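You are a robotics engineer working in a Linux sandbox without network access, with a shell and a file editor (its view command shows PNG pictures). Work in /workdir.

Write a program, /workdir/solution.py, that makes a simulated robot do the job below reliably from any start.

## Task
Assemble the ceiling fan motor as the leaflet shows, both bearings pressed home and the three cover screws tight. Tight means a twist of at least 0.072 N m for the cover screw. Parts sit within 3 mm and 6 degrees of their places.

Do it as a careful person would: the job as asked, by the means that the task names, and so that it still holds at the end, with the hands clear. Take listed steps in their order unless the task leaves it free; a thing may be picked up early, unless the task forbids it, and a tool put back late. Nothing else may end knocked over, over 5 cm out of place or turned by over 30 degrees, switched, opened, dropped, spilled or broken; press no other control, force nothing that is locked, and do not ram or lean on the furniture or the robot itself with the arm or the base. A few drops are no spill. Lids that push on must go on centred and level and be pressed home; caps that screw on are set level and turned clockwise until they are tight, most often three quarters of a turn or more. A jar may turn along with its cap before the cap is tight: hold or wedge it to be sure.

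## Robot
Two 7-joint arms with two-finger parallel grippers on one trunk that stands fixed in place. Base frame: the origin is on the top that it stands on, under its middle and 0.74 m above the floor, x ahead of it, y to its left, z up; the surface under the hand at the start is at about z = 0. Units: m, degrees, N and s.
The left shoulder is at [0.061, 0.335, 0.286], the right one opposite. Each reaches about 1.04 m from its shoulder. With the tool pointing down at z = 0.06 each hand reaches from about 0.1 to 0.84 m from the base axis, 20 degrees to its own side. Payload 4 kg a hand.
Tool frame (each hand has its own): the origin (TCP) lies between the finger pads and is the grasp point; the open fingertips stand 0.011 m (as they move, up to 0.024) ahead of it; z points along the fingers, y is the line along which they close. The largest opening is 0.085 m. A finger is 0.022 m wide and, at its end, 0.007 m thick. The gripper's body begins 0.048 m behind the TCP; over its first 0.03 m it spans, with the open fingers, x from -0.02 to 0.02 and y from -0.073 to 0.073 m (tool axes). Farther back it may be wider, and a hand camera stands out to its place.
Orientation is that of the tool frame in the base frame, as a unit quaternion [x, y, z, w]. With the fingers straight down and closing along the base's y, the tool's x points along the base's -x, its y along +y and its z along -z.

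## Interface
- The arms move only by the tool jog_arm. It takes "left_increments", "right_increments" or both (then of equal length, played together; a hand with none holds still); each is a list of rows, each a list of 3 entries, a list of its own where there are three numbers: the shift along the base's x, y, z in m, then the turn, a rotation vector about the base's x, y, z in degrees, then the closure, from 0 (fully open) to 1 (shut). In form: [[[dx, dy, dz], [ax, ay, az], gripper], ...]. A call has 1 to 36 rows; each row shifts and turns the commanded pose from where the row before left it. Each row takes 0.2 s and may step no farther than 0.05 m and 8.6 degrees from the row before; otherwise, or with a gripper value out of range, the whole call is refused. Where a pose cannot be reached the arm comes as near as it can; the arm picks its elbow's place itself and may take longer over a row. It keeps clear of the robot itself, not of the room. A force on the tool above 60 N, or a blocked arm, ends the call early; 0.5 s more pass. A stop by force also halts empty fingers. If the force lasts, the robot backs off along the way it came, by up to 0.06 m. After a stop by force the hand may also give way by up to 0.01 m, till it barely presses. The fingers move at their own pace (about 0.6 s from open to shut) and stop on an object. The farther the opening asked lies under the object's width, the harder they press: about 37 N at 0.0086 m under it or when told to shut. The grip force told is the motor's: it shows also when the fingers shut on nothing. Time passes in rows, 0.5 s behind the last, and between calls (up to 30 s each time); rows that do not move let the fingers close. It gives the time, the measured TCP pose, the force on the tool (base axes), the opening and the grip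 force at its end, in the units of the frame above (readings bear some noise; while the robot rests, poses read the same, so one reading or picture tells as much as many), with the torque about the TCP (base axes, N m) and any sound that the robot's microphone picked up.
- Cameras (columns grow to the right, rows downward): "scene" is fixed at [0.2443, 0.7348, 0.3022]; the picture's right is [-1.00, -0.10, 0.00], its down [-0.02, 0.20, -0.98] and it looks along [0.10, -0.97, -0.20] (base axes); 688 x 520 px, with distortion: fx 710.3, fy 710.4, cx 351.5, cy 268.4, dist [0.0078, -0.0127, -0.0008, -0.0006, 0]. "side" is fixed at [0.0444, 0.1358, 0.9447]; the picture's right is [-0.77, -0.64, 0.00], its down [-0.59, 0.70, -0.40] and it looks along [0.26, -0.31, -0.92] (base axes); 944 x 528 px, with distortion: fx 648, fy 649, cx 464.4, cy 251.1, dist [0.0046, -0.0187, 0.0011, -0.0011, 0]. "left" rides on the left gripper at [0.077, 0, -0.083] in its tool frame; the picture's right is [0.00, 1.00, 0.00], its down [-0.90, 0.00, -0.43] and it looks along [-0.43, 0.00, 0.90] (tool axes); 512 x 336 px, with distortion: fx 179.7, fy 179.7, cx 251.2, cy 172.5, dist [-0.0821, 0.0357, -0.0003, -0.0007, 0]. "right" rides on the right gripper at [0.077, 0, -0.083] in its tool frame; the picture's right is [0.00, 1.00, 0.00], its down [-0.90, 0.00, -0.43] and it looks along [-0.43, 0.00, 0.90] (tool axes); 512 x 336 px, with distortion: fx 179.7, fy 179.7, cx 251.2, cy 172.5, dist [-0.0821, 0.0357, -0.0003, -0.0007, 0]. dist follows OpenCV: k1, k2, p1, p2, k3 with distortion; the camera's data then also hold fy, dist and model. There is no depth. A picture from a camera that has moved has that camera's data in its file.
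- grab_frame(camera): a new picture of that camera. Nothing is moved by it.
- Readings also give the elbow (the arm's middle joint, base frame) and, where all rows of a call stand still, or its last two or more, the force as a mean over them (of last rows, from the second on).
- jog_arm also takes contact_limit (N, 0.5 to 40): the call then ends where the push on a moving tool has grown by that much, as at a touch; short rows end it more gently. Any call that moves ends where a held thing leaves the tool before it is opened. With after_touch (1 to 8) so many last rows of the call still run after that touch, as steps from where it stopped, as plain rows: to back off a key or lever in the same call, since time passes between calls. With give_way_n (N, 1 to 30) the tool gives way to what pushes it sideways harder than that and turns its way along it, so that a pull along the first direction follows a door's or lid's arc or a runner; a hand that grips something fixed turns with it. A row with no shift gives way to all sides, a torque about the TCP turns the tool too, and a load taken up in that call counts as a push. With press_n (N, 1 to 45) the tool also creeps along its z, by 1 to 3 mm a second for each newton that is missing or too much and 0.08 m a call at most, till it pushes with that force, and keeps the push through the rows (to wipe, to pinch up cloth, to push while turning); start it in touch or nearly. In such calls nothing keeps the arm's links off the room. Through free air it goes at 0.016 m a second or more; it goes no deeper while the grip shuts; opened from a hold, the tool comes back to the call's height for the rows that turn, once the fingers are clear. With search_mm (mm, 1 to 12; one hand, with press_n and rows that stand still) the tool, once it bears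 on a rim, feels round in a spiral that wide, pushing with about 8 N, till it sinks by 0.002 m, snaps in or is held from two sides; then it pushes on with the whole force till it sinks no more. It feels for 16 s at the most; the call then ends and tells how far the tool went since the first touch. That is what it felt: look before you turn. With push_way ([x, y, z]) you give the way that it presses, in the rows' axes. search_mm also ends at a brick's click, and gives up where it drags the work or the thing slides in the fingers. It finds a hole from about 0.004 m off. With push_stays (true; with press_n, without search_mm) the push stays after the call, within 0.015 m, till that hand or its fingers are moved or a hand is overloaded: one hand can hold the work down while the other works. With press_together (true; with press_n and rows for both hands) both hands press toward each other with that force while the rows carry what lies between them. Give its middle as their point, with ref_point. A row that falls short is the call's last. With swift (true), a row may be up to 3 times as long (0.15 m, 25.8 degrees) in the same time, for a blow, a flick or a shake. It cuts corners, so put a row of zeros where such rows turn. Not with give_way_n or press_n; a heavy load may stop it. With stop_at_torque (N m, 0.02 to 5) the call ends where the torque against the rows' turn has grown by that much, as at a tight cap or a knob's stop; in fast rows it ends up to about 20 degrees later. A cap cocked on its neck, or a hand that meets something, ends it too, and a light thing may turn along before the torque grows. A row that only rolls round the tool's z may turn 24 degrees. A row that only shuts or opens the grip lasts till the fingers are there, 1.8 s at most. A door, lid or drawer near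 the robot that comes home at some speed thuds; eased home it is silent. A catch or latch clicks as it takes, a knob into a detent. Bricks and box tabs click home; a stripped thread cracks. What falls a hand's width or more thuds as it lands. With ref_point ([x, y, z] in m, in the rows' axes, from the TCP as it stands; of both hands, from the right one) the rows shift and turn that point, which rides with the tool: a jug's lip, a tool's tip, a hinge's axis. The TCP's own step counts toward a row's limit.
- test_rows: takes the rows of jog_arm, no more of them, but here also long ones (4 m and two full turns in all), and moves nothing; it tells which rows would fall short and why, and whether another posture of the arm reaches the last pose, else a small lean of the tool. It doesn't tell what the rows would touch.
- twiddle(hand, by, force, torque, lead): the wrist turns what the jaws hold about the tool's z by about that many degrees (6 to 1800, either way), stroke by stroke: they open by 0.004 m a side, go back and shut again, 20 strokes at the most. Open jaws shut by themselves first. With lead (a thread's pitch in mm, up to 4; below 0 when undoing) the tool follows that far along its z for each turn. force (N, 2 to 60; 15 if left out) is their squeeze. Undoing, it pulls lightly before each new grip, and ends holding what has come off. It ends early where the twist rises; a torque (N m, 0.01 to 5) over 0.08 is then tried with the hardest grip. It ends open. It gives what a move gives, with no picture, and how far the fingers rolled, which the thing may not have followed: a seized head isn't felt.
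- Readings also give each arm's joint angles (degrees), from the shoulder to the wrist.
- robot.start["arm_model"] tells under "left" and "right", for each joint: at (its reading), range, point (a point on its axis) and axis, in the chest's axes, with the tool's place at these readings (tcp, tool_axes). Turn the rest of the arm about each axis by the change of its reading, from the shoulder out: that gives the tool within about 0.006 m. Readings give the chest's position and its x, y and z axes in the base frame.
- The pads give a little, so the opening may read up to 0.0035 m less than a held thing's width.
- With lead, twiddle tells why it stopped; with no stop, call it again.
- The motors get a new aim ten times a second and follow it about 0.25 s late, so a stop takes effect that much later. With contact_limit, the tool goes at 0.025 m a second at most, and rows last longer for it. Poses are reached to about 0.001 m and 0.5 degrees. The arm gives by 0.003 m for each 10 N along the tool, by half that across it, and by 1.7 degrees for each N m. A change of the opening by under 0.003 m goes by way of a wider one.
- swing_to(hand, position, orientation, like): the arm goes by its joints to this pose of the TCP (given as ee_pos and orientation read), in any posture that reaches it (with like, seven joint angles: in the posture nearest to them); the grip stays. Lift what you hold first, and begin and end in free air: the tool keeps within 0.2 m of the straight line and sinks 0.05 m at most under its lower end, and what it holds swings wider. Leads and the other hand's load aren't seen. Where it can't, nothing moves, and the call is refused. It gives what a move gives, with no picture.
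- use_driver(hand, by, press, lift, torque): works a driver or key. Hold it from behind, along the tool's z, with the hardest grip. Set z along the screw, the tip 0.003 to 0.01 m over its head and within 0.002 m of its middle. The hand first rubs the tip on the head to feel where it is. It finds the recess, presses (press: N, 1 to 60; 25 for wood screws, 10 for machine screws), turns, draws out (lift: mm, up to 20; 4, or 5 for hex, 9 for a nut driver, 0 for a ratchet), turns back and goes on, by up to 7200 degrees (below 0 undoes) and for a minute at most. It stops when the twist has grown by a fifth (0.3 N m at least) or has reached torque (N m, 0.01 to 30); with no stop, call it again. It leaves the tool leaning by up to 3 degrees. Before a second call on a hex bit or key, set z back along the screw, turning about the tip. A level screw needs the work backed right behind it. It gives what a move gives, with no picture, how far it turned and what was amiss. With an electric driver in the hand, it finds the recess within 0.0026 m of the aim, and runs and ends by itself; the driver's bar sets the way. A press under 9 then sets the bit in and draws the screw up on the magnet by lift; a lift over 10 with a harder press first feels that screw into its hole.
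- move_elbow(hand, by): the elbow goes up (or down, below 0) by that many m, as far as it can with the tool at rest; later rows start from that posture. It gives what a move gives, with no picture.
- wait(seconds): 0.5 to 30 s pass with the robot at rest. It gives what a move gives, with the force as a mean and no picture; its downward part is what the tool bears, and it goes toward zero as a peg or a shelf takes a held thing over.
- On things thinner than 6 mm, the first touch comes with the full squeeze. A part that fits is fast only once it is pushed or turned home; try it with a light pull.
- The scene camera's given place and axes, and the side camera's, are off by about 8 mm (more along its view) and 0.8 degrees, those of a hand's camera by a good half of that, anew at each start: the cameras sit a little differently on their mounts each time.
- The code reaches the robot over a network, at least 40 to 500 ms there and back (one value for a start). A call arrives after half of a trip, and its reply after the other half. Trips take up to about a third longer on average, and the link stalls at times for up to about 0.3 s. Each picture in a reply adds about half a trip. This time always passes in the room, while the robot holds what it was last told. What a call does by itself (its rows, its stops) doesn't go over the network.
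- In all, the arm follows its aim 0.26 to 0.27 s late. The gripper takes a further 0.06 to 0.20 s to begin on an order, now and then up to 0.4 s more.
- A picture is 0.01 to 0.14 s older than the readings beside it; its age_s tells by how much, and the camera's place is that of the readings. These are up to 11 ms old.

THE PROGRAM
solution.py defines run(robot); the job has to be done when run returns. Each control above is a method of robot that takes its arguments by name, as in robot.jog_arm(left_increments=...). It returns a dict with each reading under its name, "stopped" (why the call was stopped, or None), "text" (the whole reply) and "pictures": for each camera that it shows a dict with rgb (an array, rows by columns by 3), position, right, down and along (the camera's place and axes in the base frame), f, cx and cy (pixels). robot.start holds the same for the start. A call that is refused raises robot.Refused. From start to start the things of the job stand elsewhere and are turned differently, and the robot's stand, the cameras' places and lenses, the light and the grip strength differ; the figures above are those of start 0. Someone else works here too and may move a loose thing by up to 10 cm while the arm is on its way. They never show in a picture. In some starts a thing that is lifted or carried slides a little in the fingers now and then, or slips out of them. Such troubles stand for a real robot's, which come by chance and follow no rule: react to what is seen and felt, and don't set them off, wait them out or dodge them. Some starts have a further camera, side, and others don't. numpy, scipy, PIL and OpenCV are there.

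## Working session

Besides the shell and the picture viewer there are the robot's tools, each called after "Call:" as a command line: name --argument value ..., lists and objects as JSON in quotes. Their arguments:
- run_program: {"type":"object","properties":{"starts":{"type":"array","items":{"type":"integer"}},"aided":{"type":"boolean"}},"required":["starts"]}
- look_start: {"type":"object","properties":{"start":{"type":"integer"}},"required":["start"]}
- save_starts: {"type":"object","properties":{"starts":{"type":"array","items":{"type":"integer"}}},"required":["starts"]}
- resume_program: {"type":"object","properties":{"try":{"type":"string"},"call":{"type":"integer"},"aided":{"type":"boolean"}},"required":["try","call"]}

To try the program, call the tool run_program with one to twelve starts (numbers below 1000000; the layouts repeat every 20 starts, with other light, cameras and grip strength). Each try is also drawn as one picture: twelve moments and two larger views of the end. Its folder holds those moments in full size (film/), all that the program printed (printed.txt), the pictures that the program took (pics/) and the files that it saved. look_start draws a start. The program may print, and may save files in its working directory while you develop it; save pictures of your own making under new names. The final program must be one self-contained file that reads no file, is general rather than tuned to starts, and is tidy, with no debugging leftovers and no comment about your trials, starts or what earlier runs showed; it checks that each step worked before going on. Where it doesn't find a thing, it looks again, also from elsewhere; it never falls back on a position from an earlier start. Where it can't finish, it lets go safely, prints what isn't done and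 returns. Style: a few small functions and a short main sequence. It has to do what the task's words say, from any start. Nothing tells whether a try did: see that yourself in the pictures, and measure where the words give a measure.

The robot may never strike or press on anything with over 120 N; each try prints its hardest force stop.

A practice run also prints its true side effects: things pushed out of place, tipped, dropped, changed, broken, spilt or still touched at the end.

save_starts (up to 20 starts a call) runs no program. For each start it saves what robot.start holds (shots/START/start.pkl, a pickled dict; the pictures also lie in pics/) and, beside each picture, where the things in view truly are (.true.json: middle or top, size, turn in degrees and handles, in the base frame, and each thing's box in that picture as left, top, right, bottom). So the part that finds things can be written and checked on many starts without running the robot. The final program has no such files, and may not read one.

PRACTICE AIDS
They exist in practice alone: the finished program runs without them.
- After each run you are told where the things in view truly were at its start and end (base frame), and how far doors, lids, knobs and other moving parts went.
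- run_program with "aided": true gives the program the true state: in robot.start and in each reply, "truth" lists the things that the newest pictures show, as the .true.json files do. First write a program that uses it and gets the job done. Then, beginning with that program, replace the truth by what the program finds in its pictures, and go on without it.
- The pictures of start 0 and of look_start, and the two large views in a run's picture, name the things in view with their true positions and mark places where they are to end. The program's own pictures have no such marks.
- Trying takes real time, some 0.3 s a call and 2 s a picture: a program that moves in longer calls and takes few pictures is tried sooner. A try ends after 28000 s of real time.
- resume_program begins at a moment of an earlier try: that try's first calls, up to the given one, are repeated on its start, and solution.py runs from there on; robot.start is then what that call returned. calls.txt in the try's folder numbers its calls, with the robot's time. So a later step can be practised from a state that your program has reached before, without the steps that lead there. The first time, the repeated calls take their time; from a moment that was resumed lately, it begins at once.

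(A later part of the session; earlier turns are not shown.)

```bash
cd /workdir; cat src/screws.py; cat src/dev.py src/main_dev.py; cat mk.sh
```

```text
FLANGE_TOP = 0.0429
DEEPEST_RECESS, TIGHT_RECESS, LOOSE_RECESS = 0.0435, 0.0458, 0.0496
PROBES = np.vstack([np.zeros((2, 3)), circle_points(0.0022, 0, 6)[[0, 2, 4, 1, 3, 5]], circle_points(0.004, 0, 10)])
STROKE_START, TIGHT_TWIST = 135, 0.12


def hole_at(cell, number, z):
    """One of the three screw holes; the first faces away from the screw block."""
    return at_height(cell.centre, z) + HOLE_CIRCLE * toward(cell.holes + 120 * number)


def find_screw(cell):
    """The foot of the screw in the block that is farthest from the screwdriver."""
    cell.travel(cell.in_kit(BLOCK_AWAY, 0.02, 0.21), facing(cell.kit + 90 + cell.variation / 2))
    view = cell.look()
    for slot in SLOTS:
        paleness, head = spot_near(view, 'warmth', cell.in_kit(BLOCK_AWAY, slot, BLOCK_TOP - SLOT_DEPTH + 0.014), 0.002)
        if paleness > 0.04:
            cell.guesses[SCREW] = fit_circles([view], SCREW.circles, head - UP * 0.014, LEVEL, slack(0.001), (2, 1.5, 1.5))[0]
            return cell.guesses[SCREW]
    raise Trouble('no screw is to be seen in the block')


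def pinch_screw(cell, foot, hand, along):
    """Takes a standing screw by its head, which comes to lie that far along the fingertips, and draws it out."""
    goal, back = foot + UP * 0.014 - hand.apply([along, 0, 0.0213]), -hand.apply(UP)
    cell.opening = SCREW.opening
    cell.move(goal + 0.025 * back, hand)
    close_on(cell, SCREW, goal, hand, back)
    cell.hold(SCREW, foot, LEVEL)
    cell.held = cell.held[0] * [1, 0, 1], cell.held[1]
    if cell.rise(0.014) or cell.move(cell.pos + 0.1 * back, step=0.02) or not cell.holds(SCREW):
        raise Trouble('the screw did not come up')


def check_screw(cell, number):
    """A screw in its hole shows as a grey head over the brown cover."""
    view, points = cell.look(), grid(hole_at(cell, number, SCREW.seat + 0.014), 0.01, 0.0005)
    grey = gaussian_filter(view.sample(view.classes['grey'], view.project(points)), 4)[14:-14, 14:-14].max()
    if grey < 0.6:
        raise Trouble('the screw does not stand in its hole')
    return grey


def set_screw(cell, number):
    """The hand leans off the driver and then off the dome; at the first hole, which may lie close to the shoulder, it leans in."""
    lean, along, swivel = (-15, 0.004, 0) if number else (-4, 0.006, 180)
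    foot, hand = find_screw(cell), facing(cell.kit + 90, lean)
    cell.move(foot - hand.apply([along, 0, 0.165]), hand)
    pinch_screw(cell, foot, hand, along)
    upright = carry(cell, SCREW, hole_at(cell, number, SCREW.seat), [cell.holes + 120 * number + swivel - cell.kit - 90])
    cell.look()
    insert(cell, SCREW, hole_at(cell, number, 0), upright)
    cell.rise(0.03)
    check_screw(cell, number)


def note_tip(cell, tip):
    """Notes the held driver's tip in the tool frame; its axis runs from there through the TCP."""
    cell.held = tip, tipped_to(tip) * FLIP


def take_driver(cell):
    """Grips the driver upright over its hole and draws it out."""
    hand = facing(cell.kit)
    cell.opening = DRIVER.opening
    cell.travel(cell.in_kit(BLOCK_AWAY, 0.0, 0.22), facing(cell.kit + cell.variation / 2))
    cell.holder = fit_holder(cell.look(), [cell.in_kit(BLOCK_AWAY, slot, BLOCK_TOP) for slot in SLOTS])
    foot = at_height(cell.holder, DRIVER.seat)
    goal = foot + UP * (DRIVER.pinch + fingertip(DRIVER.width))
    cell.move(goal + UP * 0.07, hand)
    close_on(cell, DRIVER, goal, hand)
    cell.hold(DRIVER, foot, LEVEL)
    note_tip(cell, cell.held[0])
    if cell.rise(0.075):
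        raise Trouble('the screwdriver did not come up')


def touch(cell, level):
    """Sinks the driver onto a surface of that height; notes and gives how much farther ahead its tip is than thought."""
    if not cell.sink(cell.foot[2] - level + 0.025, 3, 0.002) or not cell.holds(DRIVER):
        raise Trouble('the screwdriver touches nothing')
    farther = cell.foot[2] - level - 0.0003
    note_tip(cell, cell.held[0] + UP * farther)
    return farther


def feel_tip(cell):
    """Measures where the held driver's tip is: how far ahead by a touch on the block, the rest from a picture."""
    carry(cell, DRIVER, cell.holder + 0.018 * toward(cell.kit + 90) + 0.003 * toward(cell.kit), [cell.kit], 'block')
    touch(cell, BLOCK_TOP)
    cell.rise(0.012)
    note_tip(cell, fit_tip(cell.look(), cell.held[0][2]))


def put_driver_back(cell):
    feel_tip(cell)
    cell.move(cell.pos + at_height(cell.holder - cell.foot, 0), step=0.006)
    insert(cell, DRIVER, cell.holder, turn('z', cell.kit))
    cell.fingers(DRIVER.opening)
    cell.rise(0.07)
    cell.remember(DRIVER, cell.holder)


def roll(cell, degrees, count, **options):
    """Turns the driver clockwise in count rows, giving way to the side force on its tip."""
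    about_x, about_y, _ = cell.reading[cell.side + '_ft_torque']
    shift = 0.004 * np.array([-about_y, about_x, 0])
    return cell.play([[(shift / count).tolist(), [0, 0, -degrees / count], 1]] * count, **options)


def stroke(cell, recess):
    """Winds the wrist back, sets the bit in and turns it by three quarters, unless it misses or the twist rises.

    Gives where the tip and the hand were on the way, and whether the twist rose.
    """
    azimuth = cell.azimuth(recess)
    headings = azimuth + np.linspace(wrap(heading_of(cell.rot) - azimuth), STROKE_START, 4)[1:]
    cell.play(cell.rows([pose[1:] for pose in upright_poses(cell.held, recess + UP * 0.007 - cell.bias, headings)], 0.006, 8.4))
    cell.aim(recess + UP * 0.005)
    cell.sink(0.012, 3)
    track, rose = [(cell.foot, cell.rot)], None
    for leeway in (0.0035, 0.0015, 0.0015):
        if rose or not DEEPEST_RECESS < cell.foot[2] < recess[2] + leeway:
            break
        rose = roll(cell, 90, 11, press_n=4, stop_at_torque=0.09)
        track.append((cell.foot, cell.rot))
    return track, rose


def snug(cell):
    """Turns on in small steps; tells whether the twist came up to tight and stayed there."""
    twists = [0.0]
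    for _ in range(8):
        roll(cell, 4, 2, press_n=10)
        twists.append(cell.reading[cell.side + '_ft_torque'][2])
        if min(twists[-2:]) > TIGHT_TWIST:
            return True
    return False


def recentre(cell, track):
    """Over a whole stroke the supposed tip circles round the recess by as much as it is off; gives the recess."""
    middle = np.mean([foot for foot, _ in track], 0)
    if len(track) == 4:
        note_tip(cell, cell.held[0] + np.mean([rot.inv().apply(at_height(middle - foot, 0)) for foot, rot in track], 0))
    return middle


def slid_by(cell, number, recess):
    """How far the driver has slid ahead in the fingers, by a touch on the cover beside the screw."""
    cell.rise(0.006)
    cell.move(cell.pos + 0.012 * toward(cell.holes + 120 * number + 90) + at_height(recess - cell.foot, 0), step=0.006)
    farther = touch(cell, FLANGE_TOP)
    cell.rise(0.017)
    return farther


def tighten(cell, number):
    """Drives a screw stroke by stroke; where a stroke takes it no deeper, the bit is set in just beside."""
    if not cell.holds(DRIVER):
        view_motor(cell, UPPER.circles, UPPER.seat, 0.075)
        take_driver(cell)
        feel_tip(cell)
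    recess, misses = hole_at(cell, number, LOOSE_RECESS), 0
    carry(cell, DRIVER, recess)
    for _ in range(50):
        if not cell.holds(DRIVER) or cell.held[0][2] > 0.15 or np.hypot(*cell.held[0][:2]) > 0.007:
            raise Trouble('the screwdriver has slid in the fingers')
        track, rose = stroke(cell, recess + PROBES[misses])
        depth = cell.foot[2]
        if rose and FLANGE_TOP - 0.0005 < depth < TIGHT_RECESS and snug(cell):
            return cell.rise(0.035)
        cell.rise(0.007 + max(recess[2] - depth, 0))
        slid = 0
        if misses % 4 == 0 and not (len(track) == 4 and -0.0017 < depth - recess[2] < -0.0002):
            slid = slid_by(cell, number, recess)
            recess[2] += max(-slid, 0)
        if len(track) > 1 and DEEPEST_RECESS < depth - slid < recess[2] - 0.0002:
            recess, misses = at_height(recentre(cell, track), depth - slid), 0
        elif abs(slid) < 0.001:
            misses += 1
        if misses == len(PROBES):
            break
    raise Trouble('the bit does not turn the screw')


def return_driver(cell):
    if cell.holds(DRIVER):
        put_driver_back(cell)
    views = [cell.look_at(at_height(cell.holder, 0.12), 0.1, swivel, -10) for swivel in (-45, 45)]
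    if not sightings(views, DRIVER, at_height(cell.holder, DRIVER.seat), 0.012, 0.002, 1):
        raise Trouble('the screwdriver does not stand in its hole')


import pickle, time, sys, functools, traceback
TRUTH = {}; LOG = open('log.txt', 'w', buffering=1); COUNT = [0]; CELL = [None]
np.set_printoptions(precision=4, suppress=True, linewidth=200)
def log(*a):
    print('%6.1f' % (CELL[0].reading['t'] if CELL[0] else 0), *a, file=LOG)
def say(*a):
    print(*a); log('>>>', *a)
def callers(n=3):
    out = []; f = sys._getframe(2)
    while f and len(out) < n:
        if not f.f_code.co_name.startswith(('<', '_', 'spy')): out.append(f.f_code.co_name)
        f = f.f_back
    return out
def note(r):
    ts = r.get('truth') or []
    if any(t['name'] == 'cover screw' for t in ts):
        for k in [k for k in TRUTH if k.startswith('cover screw')]: del TRUTH[k]
    for i, t in enumerate(ts): TRUTH[t['name'] + (str(i) if t['name'] == 'cover screw' else '')] = t
KEY = {'small black bearing': 'black bear', 'rotor ring': 'rotor', 'stator': 'wound', 'large red bearing': 'red bear', 'upper cover': 'upper', 'dust seal': 'seal', 'lower cover': 'lower', 'screw': 'cover screw', 'screwdriver': 'screwdr'}
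def true(name):
    return [t for k, t in TRUTH.items() if KEY.get(name, name) in k and 'leaflet' not in k]
def versus(part, pos, rot):
    ts = true(part.name)
    if not ts: return ''
    mid = pos + rot.apply(UP) * part.height / 2
    t = min(ts, key=lambda t: np.linalg.norm(mid - t['centre']))
    return 'err %s tilt %.1f/%s' % (np.round(1000 * (mid - t['centre']), 1), tilt_of(rot), t['tilt'])
class Spy:
    def __init__(self, robot): self._r = robot; self.calls = 0
    def __getattr__(self, name):
        f = getattr(self._r, name)
        if name in ('start', 'Refused'): return f
        def spy(**k):
            r = f(**k); self.calls += 1; c = CELL[0]
            if name != 'test_rows': note(r)
            if name in ('wait', 'grab_frame') and r.get('heard'): log('#%d' % self.calls, name, "[0, 0, 0] {'heard': '%s'}" % r['heard'])
            if name == 'grab_frame':
                COUNT[0] += 1; tag = 'p%03d_%s' % (COUNT[0], '_'.join(n for n in callers(5) if n not in ('look', 'look_at'))[:40])
                pickle.dump({'pic': r['pictures'][k['camera']], 'pos': c.pos, 'quat': c.rot.as_quat(), 'width': c.width, 'all': dict(TRUTH), 'mount': c.mount.copy(), 'held': c.held, 'centre': c.centre, 'kit': c.kit}, open(tag + '.pkl', 'wb'))
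                log('#%d' % self.calls, tag)
            elif name not in ('test_rows', 'wait') and (r.get('stopped') or r.get('heard') or set(k) & {'press_n', 'by'}):
                log('#%d' % self.calls, '/'.join(callers(4)[1:]), ' '.join('%s=%s' % (a[:6], b) for a, b in k.items() if 'incr' not in a and a not in ('push_way', 'hand')), r['right_ee_pos'], 'F', r['right_contact_force'], 'T', r['right_ft_torque'], 'w', r['right_grip_width'], (r.get('stopped') or '').split(';')[0].replace('the force on the tool changed by as much as was asked', 'touch').replace(' (right hand)', '').replace('stopped in ', '')[:170],
                    {a: b for a, b in r.items() if not a.startswith(('left', 'right', 'chest', 'stopped')) and a not in ('t', 'text', 'pictures', 'truth')})
            return r
        return spy
def traced(owner, name, show):
    f = owner[name] if isinstance(owner, dict) else getattr(owner, name)
    def spy(*a, **k):
        try: r = f(*a, **k)
        except Trouble as e:
            log(name, 'TROUBLE', e)
            raise
        log(name, show(r, *a, **k)); return r
    if isinstance(owner, dict): owner[name] = spy
    else: setattr(owner, name, spy)
G = globals()
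traced(G, 'fit_circles', lambda r, v, c, p, *a, **k: '%s shift %s tilt %.1f q %.2f' % (callers(1), np.round(1000 * (r[0] - p), 1), tilt_of(r[1]), r[2]))
traced(G, 'find', lambda r, c, part: '%s %s %s' % (part.name, r[0], versus(part, *r)))
traced(G, 'look_in_hand', lambda r, c, part: '%s held %s %s w %.4f %s' % (part.name, np.round(1000 * c.held[0], 1), np.round(c.held[1].apply(UP), 3), c.width, versus(part, c.foot, c.rot * c.held[1])))
traced(G, 'pick', lambda r, c, part, *a, **k: '%s hand roll %d tilt %d' % (part.name, wrap(heading_of(c.rot) - c.azimuth(c.pos)), tilt_of(c.rot)))
traced(G, 'insert', lambda r, c, part, t, u: part.name)
traced(G, 'press', lambda r, *a, **k: 'excess %.4f' % r)
traced(G, 'view_motor', lambda r, c, *a, **k: '%s %s yaws %s' % (c.centre, versus(LOWER, c.centre, LEVEL), [t['yaw'] for t in true('lower') + true('upper')]))
traced(G, 'view_shaft', lambda r, c: 'shaft off %s holes %.1f true %s' % (np.round(1000 * (r - at_height(c.centre, SHAFT_TOP)), 1), c.holes, [t['yaw'] for t in true('lower')]))
traced(G, 'hole_angle', lambda r, *a: '%.2f off %.2f' % (r, wrap(r - (CELL[0].holes or 0), 120)))
traced(G, 'calibrate', lambda r, c: '%s mount %s %s' % (versus(LOWER, c.centre, LEVEL), np.round(1000 * c.mount[:3], 1), np.round(np.degrees(c.mount[3:]), 2)))
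traced(Cell, 'aim', lambda r, c, p: 'miss %s' % np.round(1000 * (c.foot - p), 1))
_sink = Cell.sink
def sink(c, *a, **k):
    r = _sink(c, *a, **k)
    if c.held: log('   sunk: foot', c.foot, 'F', c.reading['right_contact_force'], 'T', c.reading['right_ft_torque'])
    return r
Cell.sink = sink
traced(G, 'find_screw', lambda r, c: '%s %s' % (r, versus(SCREW, r, LEVEL)))
traced(G, 'pinch_screw', lambda r, c, *a: 'held %s w %.4f' % (np.round(1000 * c.held[0], 1), c.width))
def nearest_screw(p):
    return [(t['centre'], t['tilt']) for t in sorted(true('screw'), key=lambda t: distance(t['centre'], p))[:1]]
traced(G, 'check_screw', lambda r, c, n: 'seen %.2f %s %s' % (r, versus(SCREW, hole_at(c, n, SCREW.seat), LEVEL), nearest_screw(hole_at(c, n, 0))))
traced(G, 'fit_holder', lambda r, *a: '%s' % r)
traced(G, 'take_driver', lambda r, c: 'held %s w %.4f' % (np.round(1000 * c.held[0], 1), c.width))
traced(G, 'feel_tip', lambda r, c: 'held %s w %.4f true mid %s' % (np.round(1000 * c.held[0], 1), c.width, [np.round(1000 * c.rot.inv().apply(t['centre'] - c.pos - c.bias), 1) for t in true('screwdriver')]))
def peek(c):
    if not c.robot.start.get('truth'): return ''
    note(c.robot._r.grab_frame(camera='right')); c.robot.calls += 1
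    d = true('screwdriver'); sc = sorted(true('screw'), key=lambda t: distance(t['centre'], c.foot))[:1]
    return 'mid %s screw %s' % (d and np.round(1000 * c.rot.inv().apply(d[0]['centre'] - c.pos - c.bias), 1), [(np.round(1000 * (t['centre'] - at_height(c.foot, 0))).tolist(), t['yaw'], t['tilt']) for t in sc])
traced(G, 'stroke', lambda r, c, p: 'z %s off %s rose %d tip %s j7 %d %s' % (np.round([1000 * f[2] for f, _ in r[0]], 1), np.round(1000 * (np.mean([f for f, _ in r[0]], 0) - p)[:2], 1), bool(r[1]), np.round(1000 * c.held[0], 1), c.reading['right_joint angles'][6], peek(c)))
traced(G, 'snug', lambda r, c: '%s T %s %s' % (r, c.reading['right_ft_torque'], peek(c)))
traced(G, 'touch', lambda r, c, l: '%.1f' % (1000 * r))
traced(G, 'close_on', lambda r, c, part, goal, *a: '%s miss %s w %.4f grip %s' % (part.name, np.round(1000 * (c.foot - goal), 1), c.width, c.reading['right_grip_force']))
traced(G, 'set_down', lambda r, c, part: part.name)
_init = Cell.__init__
def init(c, robot):
    _init(c, robot); CELL[0] = c
Cell.__init__ = init
_work, T0 = work, time.time()
def work(cell, step, part):
    name = [s[0] for s in STEPS if s[1] is step][0]
    def logged(cell):
        try: step(cell)
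        except Trouble as e:
            log('TROUBLE in', name, ':', e); print('[%s]' % name, end=' '); raise
    ok = _work(cell, logged, part)
    log('=====', name, ok, cell.sound, 'call', cell.robot.calls, 'real', round(time.time() - T0))
    state = {k: v for k, v in vars(cell).items() if k not in ('robot', 'reading', 'idle_arm')}
    for k in ('guesses', 'obstacles'): state[k] = {getattr(a, 'name', a): b for a, b in state[k].items()}
    pickle.dump(state, open('state%02d.pk' % [s[0] for s in STEPS].index(name), 'wb'))
    return ok

def restore(robot, path):
    cell = Cell.__new__(Cell); CELL[0] = cell
    cell.robot, cell.reading = robot, robot.start
    state = pickle.load(open(path, 'rb'))
    parts = {p.name: p for p in (LOWER, BLACK, RING, STATOR, RED, UPPER, SEAL, SCREW, DRIVER)}
    for k in ('guesses', 'obstacles'): state[k] = {parts.get(a, a): b for a, b in state[k].items()}
    cell.looks = 8; vars(cell).update(state)
    return cell
def show(c, tag, pic=True):
    r = c.reading
    if pic: note(c.robot._r.grab_frame(camera='right'))
    d = true('screwdriver'); sc = sorted(true('screw'), key=lambda t: distance(t['centre'], c.foot))[:1]
    say('%5.1f %s foot' % (r['t'], tag), np.round(1000 * (c.foot - [*c.aimed[:2], 0]), 1), 'j7', r['right_joint angles'][6], 'F', r['right_contact_force'], 'T', r['right_ft_torque'],
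        'mid', d and np.round(1000 * c.rot.inv().apply(d[0]['centre'] - c.pos - c.bias), 1), [(t['centre'][2], t['yaw'], t['tilt']) for t in sc], (r['stopped'] or '')[:60], r.get('heard') or '')


_run = run
def run(robot):
    try: _run(Spy(robot))
    except Exception: say(traceback.format_exc()[-600:])
    say('t', CELL[0].reading['t'], 'real', round(time.time() - T0))
#!/bin/sh
cd /workdir; cat src/motion.py src/vision.py src/parts.py src/cell.py src/job.py src/screws.py src/main.py > solution.py
[ "$1" = final ] || cat src/dev.py src/${1:-main_dev}.py >> solution.py
cd /tmp && python -c "import sys; sys.path.insert(0,'/workdir'); import solution" && python -m pyflakes /workdir/solution.py 2>/dev/null; wc -l /workdir/solution.py
```

Call:
run_program --starts '[0,2,8,18,23,26,29,31,35,36,1,12]' --aided true

```text
start 0: the program ran to its end; ended at 1426 s after 924 calls; force stops 0; side effects: none; picture: runs/023_start0/film.png
truly, at the start (base frame, m): rotor ring middle [0.251, -0.306, 0.009], turned 102.0 degrees; wound stator middle [0.43, -0.264, 0.061], turned -81.0 degrees; upper motor cover middle [0.415, 0.145, 0.021], turned -70.0 degrees; grey dust seal middle [0.231, -0.133, 0.005], turned 180.0 degrees; small black bearing middle [0.201, 0.006, 0.005], turned 68.0 degrees; large red bearing middle [0.187, 0.086, 0.006], turned 75.0 degrees; cover screw middle [0.505, -0.035, 0.041], turned -90.0 degrees; cover screw middle [0.505, -0.065, 0.041], turned -90.0 degrees; cover screw middle [0.505, -0.095, 0.041], turned -90.0 degrees; yellow screwdriver middle [0.505, -0.128, 0.083], turned -90.0 degrees; stator block middle [0.43, -0.264, 0.008], turned -81.0 degrees; ceiling fan motor leaflet middle [0.637, -0.08, 0.133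], turned -90.0 degrees; lower motor cover middle [0.36, -0.08, 0.018], turned -90.0 degrees; yellow sleeve middle [0.32, 0.31, 0.03], turned -90.0 degrees; black sleeve middle [0.32, 0.35, 0.03], turned -90.0 degrees; shielded bearing middle [0.44, 0.4, 0.005], turned -90.0 degrees
truly, at the end (base frame, m): rotor ring middle [0.359, -0.08, 0.036], turned 70.0 degrees; wound stator middle [0.358, -0.08, 0.066], turned -53.0 degrees; upper motor cover middle [0.358, -0.08, 0.057], turned -92.0 degrees; grey dust seal middle [0.358, -0.08, 0.083], turned -166.0 degrees; small black bearing middle [0.359, -0.08, 0.013], turned 36.0 degrees; large red bearing middle [0.358, -0.08, 0.06], turned 44.0 degrees; cover screw middle [0.285, -0.078, 0.038], turned 155.0 degrees; cover screw middle [0.394, -0.145, 0.038], turned 98.0 degrees; cover screw middle [0.397, -0.017, 0.038], turned -143.0 degrees; yellow screwdriver middle [0.508, -0.129, 0.082], turned -91.0 degrees; lower motor cover middle [0.359, -0.08, 0.018], turned -92.0 degrees; ceiling fan motor leaflet middle [0.637, -0.08, 0.133], turned -90.0 degrees; stator block middle [0.429, -0.265, 0.008], turned -81.0 degrees; large stator middle [0.36, 0.57, 0.061], turned -90.0 degrees
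The motor is assembled.
t 1426.4 real 2551

start 2: the program ran to its end; ended at 754 s after 606 calls; force stops 0; side effects: none; picture: runs/023_start2/film.png
truly, at the start (base frame, m): rotor ring middle [0.187, -0.592, 0.009], turned 164.0 degrees; wound stator middle [0.459, -0.609, 0.056], turned -86.0 degrees; upper motor cover middle [0.423, -0.142, 0.021], turned -79.0 degrees; grey dust seal middle [0.151, -0.381, 0.005], turned 120.0 degrees; small black bearing middle [0.288, -0.184, 0.005], turned 179.0 degrees; large red bearing middle [0.208, -0.23, 0.006], turned -36.0 degrees; cover screw middle [0.505, -0.335, 0.041], turned -90.0 degrees; cover screw middle [0.505, -0.365, 0.041], turned -90.0 degrees; cover screw middle [0.505, -0.395, 0.041], turned -90.0 degrees; yellow screwdriver middle [0.505, -0.428, 0.083], turned -90.0 degrees; yellow sleeve middle [0.32, 0.01, 0.03], turned -90.0 degrees; black sleeve middle [0.32, 0.05, 0.03], turned -90.0 degrees; shielded bearing middle [0.44, 0.1, 0.005], turned -90.0 degrees; red sleeve middle [0.32, 0.09, 0.03], turned -90.0 degrees; sleeve rack middle [0.32, 0.07, 0.014], turned -90.0 degrees; lower motor cover middle [0.36, -0.38, 0.018], turned -90.0 degrees
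truly, at the end (base frame, m): rotor ring middle [0.361, -0.379, 0.036], turned -134.0 degrees; wound stator middle [0.361, -0.379, 0.066], turned 9.0 degrees; upper motor cover middle [0.362, -0.378, 0.057], turned -90.0 degrees; grey dust seal middle [0.151, -0.381, 0.005], turned 120.0 degrees; small black bearing middle [0.361, -0.379, 0.013], turned 150.0 degrees; large red bearing middle [0.361, -0.379, 0.06], turned -50.0 degrees; cover screw middle [0.518, -0.348, 0.044], turned -159.0 degrees; cover screw middle [0.504, -0.365, 0.041], turned -91.0 degrees; cover screw middle [0.505, -0.395, 0.041], turned -90.0 degrees; yellow screwdriver middle [0.502, -0.431, 0.082], turned -89.0 degrees; ceiling fan motor leaflet middle [0.637, -0.38, 0.133], turned -90.0 degrees; lower motor cover middle [0.361, -0.379, 0.018], turned -90.0 degrees; stator block middle [0.473, -0.518, 0.008], turned -91.0 degrees
[fit the upper cover] Trouble: the holes of the two covers do not line up
[set screw 1] Trouble: the screw did not come up
[set screw 1] Trouble: the fingers missed the screw
[set screw 1] Trouble: the fingers met something beside the screw
[set screw 1] Trouble: the fingers missed the screw
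[set screw 1] Trouble: the fingers met something beside the screw
[set screw 1] Trouble: the fingers met something beside the screw
[set screw 1] Trouble: the fingers met something beside the screw
[set screw 1] Trouble: the fingers missed the screw
Not done: set screw 1; set screw 2; set screw 3; tighten screw 1; tighten screw 2; tighten screw 3; put the screwdriver back; fit the dust seal
t 753.5 real 1046

start 8: the program ran to its end; ended at 1480 s after 955 calls; force stops 0; side effects: none; picture: runs/023_start8/film.png
truly, at the start (base frame, m): rotor ring middle [0.163, -0.57, 0.009], turned 28.0 degrees; wound stator middle [0.415, -0.609, 0.056], turned 65.0 degrees; upper motor cover middle [0.411, -0.178, 0.021], turned 81.0 degrees; grey dust seal middle [0.133, -0.398, 0.005], turned 57.0 degrees; small black bearing middle [0.251, -0.238, 0.005], turned -26.0 degrees; large red bearing middle [0.174, -0.312, 0.006], turned 140.0 degrees; cover screw middle [0.505, -0.335, 0.041], turned -90.0 degrees; cover screw middle [0.505, -0.365, 0.041], turned -90.0 degrees; cover screw middle [0.505, -0.395, 0.041], turned -90.0 degrees; yellow screwdriver middle [0.505, -0.428, 0.083], turned -90.0 degrees; stator block middle [0.471, -0.532, 0.008], turned -107.0 degrees; ceiling fan motor leaflet middle [0.637, -0.38, 0.133], turned -90.0 degrees; lower motor cover middle [0.36, -0.38, 0.018], turned -90.0 degrees; yellow sleeve middle [0.32, 0.01, 0.03], turned -90.0 degrees; black sleeve middle [0.32, 0.05, 0.03], turned -90.0 degrees; red sleeve middle [0.32, 0.09, 0.03], turned -90.0 degrees
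truly, at the end (base frame, m): rotor ring middle [0.359, -0.381, 0.036], turned 89.0 degrees; wound stator middle [0.359, -0.381, 0.066], turned 179.0 degrees; upper motor cover middle [0.359, -0.381, 0.057], turned 30.0 degrees; grey dust seal middle [0.358, -0.381, 0.083], turned 117.0 degrees; small black bearing middle [0.359, -0.381, 0.013], turned -41.0 degrees; large red bearing middle [0.359, -0.381, 0.06], turned 140.0 degrees; cover screw middle [0.285, -0.381, 0.038], turned 159.0 degrees; cover screw middle [0.396, -0.444, 0.038], turned 99.0 degrees; yellow screwdriver middle [0.503, -0.429, 0.083], turned -86.0 degrees; lower motor cover middle [0.359, -0.381, 0.018], turned -90.0 degrees; ceiling fan motor leaflet middle [0.637, -0.38, 0.133], turned -90.0 degrees; stator block middle [0.471, -0.532, 0.008], turned -107.0 degrees
The motor is assembled.
t 1480.0 real 2654

start 18: the program ran to its end; ended at 1484 s after 924 calls; force stops 0; side effects: none; picture: runs/023_start18/film.png
truly, at the start (base frame, m): rotor ring middle [0.284, -0.361, 0.009], turned 135.0 degrees; wound stator middle [0.459, -0.361, 0.061], turned -65.0 degrees; upper motor cover middle [0.407, 0.113, 0.021], turned 100.0 degrees; grey dust seal middle [0.498, -0.235, 0.005], turned -34.0 degrees; small black bearing middle [0.434, -0.255, 0.005], turned -79.0 degrees; large red bearing middle [0.202, 0.173, 0.006], turned -172.0 degrees; cover screw middle [0.505, -0.085, 0.041], turned -90.0 degrees; cover screw middle [0.505, -0.115, 0.041], turned -90.0 degrees; cover screw middle [0.505, -0.145, 0.041], turned -90.0 degrees; yellow screwdriver middle [0.505, -0.178, 0.083], turned -90.0 degrees; stator block middle [0.459, -0.361, 0.008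], turned -65.0 degrees; ceiling fan motor leaflet middle [0.637, -0.13, 0.133], turned -90.0 degrees; lower motor cover middle [0.36, -0.13, 0.018], turned -90.0 degrees; yellow sleeve middle [0.32, 0.26, 0.03], turned -90.0 degrees
truly, at the end (base frame, m): rotor ring middle [0.359, -0.13, 0.036], turned 165.0 degrees; wound stator middle [0.359, -0.13, 0.066], turned -36.0 degrees; upper motor cover middle [0.358, -0.13, 0.057], turned 149.0 degrees; grey dust seal middle [0.359, -0.131, 0.083], turned -49.0 degrees; small black bearing middle [0.359, -0.13, 0.013], turned -20.0 degrees; large red bearing middle [0.359, -0.13, 0.06], turned 142.0 degrees; cover screw middle [0.285, -0.128, 0.038], turned 148.0 degrees; cover screw middle [0.395, -0.195, 0.038], turned 99.0 degrees; cover screw middle [0.397, -0.067, 0.038], turned -143.0 degrees; yellow screwdriver middle [0.504, -0.179, 0.083], turned -76.0 degrees; lower motor cover middle [0.359, -0.13, 0.018], turned -91.0 degrees; ceiling fan motor leaflet middle [0.637, -0.13, 0.133], turned -90.0 degrees; stator block middle [0.458, -0.36, 0.008], turned -65.0 degrees; large stator middle [0.36, 0.52, 0.061], turned -90.0 degrees
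The motor is assembled.
t 1483.8 real 2653

start 23: the program ran to its end; ended at 1516 s after 1032 calls; force stops 0; side effects: none; picture: runs/023_start23/film.png
truly, at the start (base frame, m): rotor ring middle [0.57, -0.62, 0.009], turned 57.0 degrees; wound stator middle [0.703, -0.347, 0.056], turned -118.0 degrees; upper motor cover middle [0.375, -0.161, 0.021], turned 57.0 degrees; grey dust seal middle [0.591, -0.449, 0.005], turned -77.0 degrees; small black bearing middle [0.345, -0.43, 0.005], turned 101.0 degrees; large red bearing middle [0.439, -0.487, 0.006], turned -173.0 degrees; cover screw middle [0.594, -0.162, 0.041], turned -45.0 degrees; cover screw middle [0.615, -0.184, 0.041], turned -45.0 degrees; cover screw middle [0.636, -0.205, 0.041], turned -45.0 degrees; yellow sleeve middle [0.219, -0.049, 0.03], turned -45.0 degrees; black sleeve middle [0.191, -0.021, 0.03], turned -45.0 degrees; red sleeve middle [0.163, 0.007, 0.03], turned -45.0 degrees; sleeve rack middle [0.177, -0.007, 0.014], turned -45.0 degrees; shielded bearing middle [0.24, 0.099, 0.005], turned -45.0 degrees; blue sleeve middle [0.134, 0.035, 0.03], turned -45.0 degrees; lower motor cover middle [0.523, -0.297, 0.018], turned -45.0 degrees
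truly, at the end (base frame, m): rotor ring middle [0.523, -0.297, 0.036], turned 85.0 degrees; wound stator middle [0.523, -0.297, 0.066], turned -79.0 degrees; upper motor cover middle [0.523, -0.297, 0.057], turned 74.0 degrees; grey dust seal middle [0.523, -0.296, 0.083], turned 15.0 degrees; small black bearing middle [0.522, -0.297, 0.013], turned 115.0 degrees; large red bearing middle [0.523, -0.297, 0.06], turned -159.0 degrees; cover screw middle [0.469, -0.348, 0.038], turned -165.0 degrees; cover screw middle [0.594, -0.317, 0.038], turned 135.0 degrees; yellow screwdriver middle [0.659, -0.23, 0.083], turned -57.0 degrees; lower motor cover middle [0.522, -0.297, 0.018], turned -46.0 degrees; ceiling fan motor leaflet middle [0.708, -0.094, 0.133], turned -45.0 degrees; stator leaflet middle [0.257, 0.356, 0.133], turned -45.0 degrees; stator block middle [0.752, -0.395, 0.008], turned -39.0 degrees; shielded bearing middle [0.24, 0.099, 0.005], turned -45.0 degrees
[fit the dust seal] Trouble: the dust seal does not go in
The motor is assembled.
t 1516.2 real 2748

start 26: the program ran to its end; ended at 4231 s after 2481 calls; force stops 0; side effects: none; picture: runs/023_start26/film.png
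truly, at the start (base frame, m): rotor ring middle [0.518, -0.592, 0.009], turned -89.0 degrees; wound stator middle [0.765, -0.431, 0.056], turned 93.0 degrees; upper motor cover middle [0.409, -0.138, 0.021], turned -137.0 degrees; grey dust seal middle [0.375, -0.49, 0.005], turned -91.0 degrees; small black bearing middle [0.212, -0.141, 0.005], turned 47.0 degrees; large red bearing middle [0.276, -0.241, 0.006], turned -9.0 degrees; cover screw middle [0.594, -0.163, 0.041], turned -45.0 degrees; cover screw middle [0.615, -0.184, 0.041], turned -45.0 degrees; cover screw middle [0.636, -0.205, 0.041], turned -45.0 degrees; ceiling fan motor leaflet middle [0.715, -0.098, 0.133], turned -44.0 degrees; yellow screwdriver middle [0.66, -0.228, 0.083], turned -45.0 degrees; yellow sleeve middle [0.219, -0.049, 0.03], turned -45.0 degrees; lower motor cover middle [0.523, -0.297, 0.018], turned -45.0 degrees; black sleeve middle [0.191, -0.021, 0.03], turned -45.0 degrees; shielded bearing middle [0.24, 0.099, 0.005], turned -45.0 degrees; red sleeve middle [0.163, 0.007, 0.03], turned -45.0 degrees
truly, at the end (base frame, m): rotor ring middle [0.523, -0.296, 0.036], turned -23.0 degrees; wound stator middle [0.523, -0.296, 0.066], turned 134.0 degrees; upper motor cover middle [0.523, -0.296, 0.057], turned -160.0 degrees; grey dust seal middle [0.375, -0.49, 0.005], turned -91.0 degrees; small black bearing middle [0.523, -0.296, 0.013], turned 8.0 degrees; large red bearing middle [0.523, -0.296, 0.06], turned 48.0 degrees; cover screw middle [0.476, -0.353, 0.038], turned -155.0 degrees; cover screw middle [0.497, -0.227, 0.042], turned -68.0 degrees; yellow screwdriver middle [0.658, -0.231, 0.082], turned -117.0 degrees; ceiling fan motor leaflet middle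 [0.715, -0.098, 0.133], turned -44.0 degrees; lower motor cover middle [0.523, -0.296, 0.018], turned -39.0 degrees; stator block middle [0.714, -0.366, 0.008], turned -44.0 degrees; stator leaflet middle [0.257, 0.356, 0.133], turned -45.0 degrees; shielded bearing middle [0.24, 0.099, 0.005], turned -45.0 degrees
[fit the rotor ring] Trouble: stopped in row 7 (right hand): the held thing left the tool; the commanded pose is now the measured one
[press the red bearing home] Trouble: stopped in row 17 (right hand): the held thing left the tool; the commanded pose is now the measured one
[tighten screw 3] Trouble: the screwdriver has slid in the fingers
[tighten screw 3] Trouble: the bit does not turn the screw
[tighten screw 3] Trouble: the bit does not turn the screw
[tighten screw 3] Trouble: the bit does not turn the screw
[tighten screw 3] Trouble: the screwdriver has slid in the fingers
[tighten screw 3] Trouble: the bit does not turn the screw
[tighten screw 3] Trouble: the screwdriver has slid in the fingers
[tighten screw 3] Trouble: the bit does not turn the screw
Not done: tighten screw 3; put the screwdriver back; fit the dust seal
t 4231.1 real 6799

start 29: the program ran to its end; ended at 1519 s after 963 calls; force stops 0; side effects: none; picture: runs/023_start29/film.png
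truly, at the start (base frame, m): rotor ring middle [0.589, -0.619, 0.009], turned -111.0 degrees; wound stator middle [0.736, -0.399, 0.061], turned -35.0 degrees; upper motor cover middle [0.385, -0.112, 0.021], turned -34.0 degrees; grey dust seal middle [0.495, -0.445, 0.005], turned -78.0 degrees; small black bearing middle [0.311, -0.337, 0.005], turned 167.0 degrees; large red bearing middle [0.221, -0.361, 0.006], turned 129.0 degrees; yellow screwdriver middle [0.66, -0.228, 0.083], turned -45.0 degrees; ceiling fan motor leaflet middle [0.717, -0.1, 0.133], turned -43.0 degrees; lower motor cover middle [0.523, -0.297, 0.018], turned -45.0 degrees; yellow sleeve middle [0.219, -0.049, 0.03], turned -45.0 degrees; black sleeve middle [0.191, -0.021, 0.03], turned -45.0 degrees; shielded bearing middle [0.24, 0.099, 0.005], turned -45.0 degrees; red sleeve middle [0.163, 0.007, 0.03], turned -45.0 degrees
truly, at the end (base frame, m): rotor ring middle [0.524, -0.297, 0.036], turned -81.0 degrees; wound stator middle [0.524, -0.297, 0.066], turned -34.0 degrees; upper motor cover middle [0.524, -0.297, 0.057], turned -45.0 degrees; grey dust seal middle [0.525, -0.297, 0.083], turned 11.0 degrees; small black bearing middle [0.524, -0.297, 0.013], turned 167.0 degrees; large red bearing middle [0.524, -0.297, 0.06], turned 128.0 degrees; cover screw middle [0.595, -0.317, 0.038], turned 139.0 degrees; yellow screwdriver middle [0.661, -0.228, 0.083], turned -45.0 degrees; lower motor cover middle [0.524, -0.297, 0.018], turned -46.0 degrees; ceiling fan motor leaflet middle [0.717, -0.1, 0.133], turned -43.0 degrees; stator leaflet middle [0.257, 0.356, 0.133], turned -45.0 degrees; stator block middle [0.735, -0.399, 0.008], turned -34.0 degrees; shielded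 bearing middle [0.24, 0.099, 0.005], turned -45.0 degrees
[put the screwdriver back] Trouble: the screwdriver does not stand in its hole
The motor is assembled.
t 1519.4 real 2788

start 31: the program ran to its end; ended at 2040 s after 1168 calls; force stops 0; side effects: none; picture: runs/023_start31/film.png
truly, at the start (base frame, m): rotor ring middle [0.292, -0.305, 0.009], turned 112.0 degrees; wound stator middle [0.456, -0.262, 0.061], turned -92.0 degrees; upper motor cover middle [0.412, 0.154, 0.021], turned -76.0 degrees; grey dust seal middle [0.113, -0.046, 0.005], turned 50.0 degrees; small black bearing middle [0.226, -0.124, 0.005], turned 115.0 degrees; large red bearing middle [0.222, 0.155, 0.006], turned 47.0 degrees; cover screw middle [0.505, -0.035, 0.041], turned -90.0 degrees; cover screw middle [0.505, -0.065, 0.041], turned -90.0 degrees; cover screw middle [0.505, -0.095, 0.041], turned -90.0 degrees; yellow screwdriver middle [0.505, -0.128, 0.083], turned -90.0 degrees; ceiling fan motor leaflet middle [0.637, -0.08, 0.133], turned -90.0 degrees; lower motor cover middle [0.36, -0.08, 0.018], turned -90.0 degrees; stator block middle [0.456, -0.262, 0.008], turned -92.0 degrees; yellow sleeve middle [0.32, 0.31, 0.03], turned -90.0 degrees; black sleeve middle [0.32, 0.35, 0.03], turned -90.0 degrees; red sleeve middle [0.32, 0.39, 0.03], turned -90.0 degrees
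truly, at the end (base frame, m): rotor ring middle [0.36, -0.081, 0.036], turned 170.0 degrees; wound stator middle [0.36, -0.081, 0.066], turned -62.0 degrees; upper motor cover middle [0.36, -0.081, 0.057], turned -91.0 degrees; grey dust seal middle [0.113, -0.046, 0.005], turned 50.0 degrees; small black bearing middle [0.359, -0.081, 0.013], turned 144.0 degrees; large red bearing middle [0.36, -0.081, 0.06], turned 16.0 degrees; cover screw middle [0.285, -0.08, 0.038], turned 154.0 degrees; cover screw middle [0.395, -0.146, 0.038], turned 112.0 degrees; cover screw middle [0.397, -0.018, 0.042], turned -148.0 degrees; ceiling fan motor leaflet middle [0.645, -0.079, 0.133], turned -89.0 degrees; yellow screwdriver middle [0.513, -0.156, 0.05], turned -171.0 degrees; lower motor cover middle [0.359, -0.081, 0.018], turned -91.0 degrees; stator block middle [0.455, -0.262, 0.008], turned -92.0 degrees; large stator middle [0.36, 0.57, 0.061], turned -90.0 degrees
[tighten screw 3] Trouble: the screwdriver touches nothing
[tighten screw 3] Trouble: the holes in the block do not show
[tighten screw 3] Trouble: the holes in the block do not show
[tighten screw 3] Trouble: the holes in the block do not show
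[tighten screw 3] Trouble: the holes in the block do not show
[tighten screw 3] Trouble: the holes in the block do not show
[tighten screw 3] Trouble: the holes in the block do not show
[tighten screw 3] Trouble: the holes in the block do not show
Not done: tighten screw 3; put the screwdriver back; fit the dust seal
t 2040.1 real 3237

start 35: the program ran to its end; ended at 1435 s after 982 calls; force stops 0; side effects: none; picture: runs/023_start35/film.png
truly, at the start (base frame, m): rotor ring middle [0.235, -0.284, 0.009], turned -172.0 degrees; wound stator middle [0.443, -0.253, 0.056], turned 64.0 degrees; upper motor cover middle [0.424, 0.14, 0.021], turned 80.0 degrees; grey dust seal middle [0.236, -0.144, 0.005], turned -82.0 degrees; small black bearing middle [0.16, -0.044, 0.005], turned -39.0 degrees; large red bearing middle [0.256, 0.087, 0.006], turned -117.0 degrees; cover screw middle [0.505, -0.035, 0.041], turned -90.0 degrees; cover screw middle [0.505, -0.065, 0.041], turned -90.0 degrees; cover screw middle [0.505, -0.095, 0.041], turned -90.0 degrees; yellow screwdriver middle [0.505, -0.128, 0.083], turned -90.0 degrees; ceiling fan motor leaflet middle [0.638, -0.086, 0.133], turned -92.0 degrees; stator block middle [0.467, -0.32, 0.008], turned -92.0 degrees; lower motor cover middle [0.36, -0.08, 0.018], turned -90.0 degrees; yellow sleeve middle [0.32, 0.31, 0.03], turned -90.0 degrees
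truly, at the end (base frame, m): rotor ring middle [0.359, -0.081, 0.036], turned -128.0 degrees; wound stator middle [0.359, -0.08, 0.066], turned -175.0 degrees; upper motor cover middle [0.359, -0.08, 0.057], turned 28.0 degrees; grey dust seal middle [0.359, -0.08, 0.083], turned -67.0 degrees; small black bearing middle [0.359, -0.08, 0.013], turned -25.0 degrees; large red bearing middle [0.359, -0.08, 0.06], turned -133.0 degrees; cover screw middle [0.285, -0.078, 0.038], turned 156.0 degrees; cover screw middle [0.394, -0.146, 0.038], turned 102.0 degrees; cover screw middle [0.398, -0.018, 0.038], turned -147.0 degrees; yellow screwdriver middle [0.505, -0.129, 0.083], turned -91.0 degrees; lower motor cover middle [0.359, -0.08, 0.018], turned -92.0 degrees; ceiling fan motor leaflet middle [0.638, -0.086, 0.133], turned -92.0 degrees; stator block middle [0.467, -0.32, 0.008], turned -92.0 degrees; large stator middle [0.36, 0.57, 0.061], turned -90.0 degrees
The motor is assembled.
t 1435.0 real 2648

start 36: the program ran to its end; ended at 1754 s after 1171 calls; force stops 0; side effects: none; picture: runs/023_start36/film.png
truly, at the start (base frame, m): rotor ring middle [0.265, -0.278, 0.009], turned 110.0 degrees; wound stator middle [0.444, -0.237, 0.056], turned 82.0 degrees; upper motor cover middle [0.4, 0.162, 0.021], turned -75.0 degrees; grey dust seal middle [0.217, 0.024, 0.005], turned 15.0 degrees; small black bearing middle [0.194, -0.109, 0.005], turned 56.0 degrees; large red bearing middle [0.243, 0.078, 0.006], turned -85.0 degrees; cover screw middle [0.505, -0.035, 0.041], turned -90.0 degrees; cover screw middle [0.505, -0.065, 0.041], turned -90.0 degrees; cover screw middle [0.505, -0.095, 0.041], turned -90.0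 degrees; yellow screwdriver middle [0.505, -0.128, 0.083], turned -90.0 degrees; stator block middle [0.474, -0.308, 0.008], turned -101.0 degrees; lower motor cover middle [0.36, -0.08, 0.018], turned -90.0 degrees; yellow sleeve middle [0.32, 0.31, 0.03], turned -90.0 degrees; ceiling fan motor leaflet middle [0.638, -0.092, 0.133], turned -91.0 degrees; black sleeve middle [0.32, 0.35, 0.03], turned -90.0 degrees; red sleeve middle [0.32, 0.39, 0.03], turned -90.0 degrees
truly, at the end (base frame, m): rotor ring middle [0.359, -0.079, 0.036], turned 33.0 degrees; wound stator middle [0.359, -0.079, 0.066], turned -171.0 degrees; upper motor cover middle [0.359, -0.079, 0.057], turned -91.0 degrees; grey dust seal middle [0.359, -0.079, 0.083], turned -45.0 degrees; small black bearing middle [0.359, -0.079, 0.013], turned 55.0 degrees; large red bearing middle [0.359, -0.079, 0.06], turned -89.0 degrees; cover screw middle [0.285, -0.078, 0.038], turned 151.0 degrees; cover screw middle [0.395, -0.144, 0.038], turned 83.0 degrees; cover screw middle [0.397, -0.016, 0.038], turned -145.0 degrees; yellow screwdriver middle [0.503, -0.129, 0.083], turned -104.0 degrees; lower motor cover middle [0.359, -0.079, 0.018], turned -91.0 degrees; ceiling fan motor leaflet middle [0.638, -0.092, 0.133], turned -91.0 degrees; stator block middle [0.474, -0.308, 0.008], turned -101.0 degrees; large stator middle [0.36, 0.57, 0.061], turned -90.0 degrees
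[press the red bearing home] Trouble: the large red bearing has slid in the fingers
[tighten screw 3] Trouble: the screwdriver has slid in the fingers
[tighten screw 3] Trouble: the screwdriver has slid in the fingers
The motor is assembled.
t 1754.5 real 3067

start 1: the program ran to its end; ended at 1830 s after 1094 calls; force stops 0; side effects: none; picture: runs/023_start1/film.png
truly, at the start (base frame, m): rotor ring middle [0.204, -0.28, 0.009], turned 20.0 degrees; wound stator middle [0.448, -0.332, 0.061], turned -109.0 degrees; upper motor cover middle [0.419, 0.141, 0.021], turned -74.0 degrees; grey dust seal middle [0.465, -0.225, 0.005], turned -128.0 degrees; small black bearing middle [0.24, 0.102, 0.005], turned -173.0 degrees; large red bearing middle [0.204, -0.091, 0.006], turned -160.0 degrees; cover screw middle [0.505, -0.035, 0.041], turned -90.0 degrees; cover screw middle [0.505, -0.065, 0.041], turned -90.0 degrees; cover screw middle [0.505, -0.095, 0.041], turned -90.0 degrees; yellow screwdriver middle [0.505, -0.128, 0.083], turned -90.0 degrees; yellow sleeve middle [0.32, 0.31, 0.03], turned -90.0 degrees; lower motor cover middle [0.36, -0.08, 0.018], turned -90.0 degrees; stator block middle [0.448, -0.332, 0.008], turned -109.0 degrees; black sleeve middle [0.32, 0.35, 0.03], turned -90.0 degrees; ceiling fan motor leaflet middle [0.637, -0.08, 0.133], turned -90.0 degrees; red sleeve middle [0.32, 0.39, 0.03], turned -90.0 degrees
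truly, at the end (base frame, m): rotor ring middle [0.359, -0.08, 0.036], turned 14.0 degrees; wound stator middle [0.359, -0.08, 0.066], turned -64.0 degrees; upper motor cover middle [0.359, -0.079, 0.057], turned -91.0 degrees; grey dust seal middle [0.359, -0.08, 0.083], turned -99.0 degrees; small black bearing middle [0.359, -0.08, 0.013], turned 170.0 degrees; large red bearing middle [0.359, -0.08, 0.06], turned -98.0 degrees; cover screw middle [0.285, -0.079, 0.038], turned 123.0 degrees; cover screw middle [0.397, -0.017, 0.038], turned -169.0 degrees; yellow screwdriver middle [0.505, -0.129, 0.083], turned -104.0 degrees; lower motor cover middle [0.359, -0.08, 0.018], turned -91.0 degrees; ceiling fan motor leaflet middle [0.637, -0.08, 0.133], turned -90.0 degrees; stator block middle [0.447, -0.332, 0.008], turned -108.0 degrees; large stator middle [0.36, 0.57, 0.061], turned -90.0 degrees
[fit the rotor ring] Trouble: the rotor ring has slid in the fingers
[press the red bearing home] Trouble: stopped in row 10 (right hand): the held thing left the tool; the commanded pose is now the measured one
The motor is assembled.
t 1829.7 real 3096

start 12: the program ran to its end; ended at 3386 s after 2385 calls; force stops 0; side effects: none; picture: runs/023_start12/film.png
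truly, at the start (base frame, m): rotor ring middle [0.236, -0.296, 0.009], turned -176.0 degrees; wound stator middle [0.412, -0.309, 0.056], turned 176.0 degrees; upper motor cover middle [0.367, 0.162, 0.021], turned -178.0 degrees; grey dust seal middle [0.139, -0.133, 0.005], turned 1.0 degrees; small black bearing middle [0.187, 0.049, 0.005], turned 10.0 degrees; large red bearing middle [0.121, 0.116, 0.006], turned 130.0 degrees; cover screw middle [0.505, -0.035, 0.041], turned -90.0 degrees; cover screw middle [0.505, -0.065, 0.041], turned -90.0 degrees; cover screw middle [0.505, -0.095, 0.041], turned -90.0 degrees; yellow screwdriver middle [0.505, -0.128, 0.083], turned -90.0 degrees; stator block middle [0.47, -0.272, 0.008], turned -116.0 degrees; ceiling fan motor leaflet middle [0.637, -0.08, 0.133], turned -90.0 degrees; lower motor cover middle [0.36, -0.08, 0.018], turned -90.0 degrees; yellow sleeve middle [0.32, 0.31, 0.03], turned -90.0 degrees; black sleeve middle [0.32, 0.35, 0.03], turned -90.0 degrees; red sleeve middle [0.32, 0.39, 0.03], turned -90.0 degrees
truly, at the end (base frame, m): rotor ring middle [0.36, -0.079, 0.036], turned -160.0 degrees; wound stator middle [0.36, -0.079, 0.066], turned -162.0 degrees; upper motor cover middle [0.36, -0.08, 0.057], turned 149.0 degrees; grey dust seal middle [0.139, -0.133, 0.005], turned 1.0 degrees; small black bearing middle [0.36, -0.08, 0.013], turned -20.0 degrees; large red bearing middle [0.36, -0.079, 0.06], turned 84.0 degrees; cover screw middle [0.286, -0.079, 0.038], turned 158.0 degrees; cover screw middle [0.391, -0.154, 0.044], turned -147.0 degrees; cover screw middle [0.398, -0.016, 0.043], turned -120.0 degrees; yellow screwdriver middle [0.502, -0.129, 0.082], turned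 -99.0 degrees; ceiling fan motor leaflet middle [0.637, -0.08, 0.133], turned -90.0 degrees; lower motor cover middle [0.36, -0.08, 0.018], turned -91.0 degrees; stator block middle [0.47, -0.272, 0.008], turned -116.0 degrees; large stator middle [0.36, 0.57, 0.061], turned -90.0 degrees
[tighten screw 2] Trouble: the bit does not turn the screw
[tighten screw 2] Trouble: the bit does not turn the screw
[tighten screw 2] Trouble: the bit does not turn the screw
[tighten screw 2] Trouble: the bit does not turn the screw
[tighten screw 2] Trouble: the bit does not turn the screw
[tighten screw 2] Trouble: the bit does not turn the screw
[tighten screw 2] Trouble: the bit does not turn the screw
[tighten screw 2] Trouble: the bit does not turn the screw
Not done: tighten screw 2; tighten screw 3; put the screwdriver back; fit the dust seal
t 3386.0 real 4893
```

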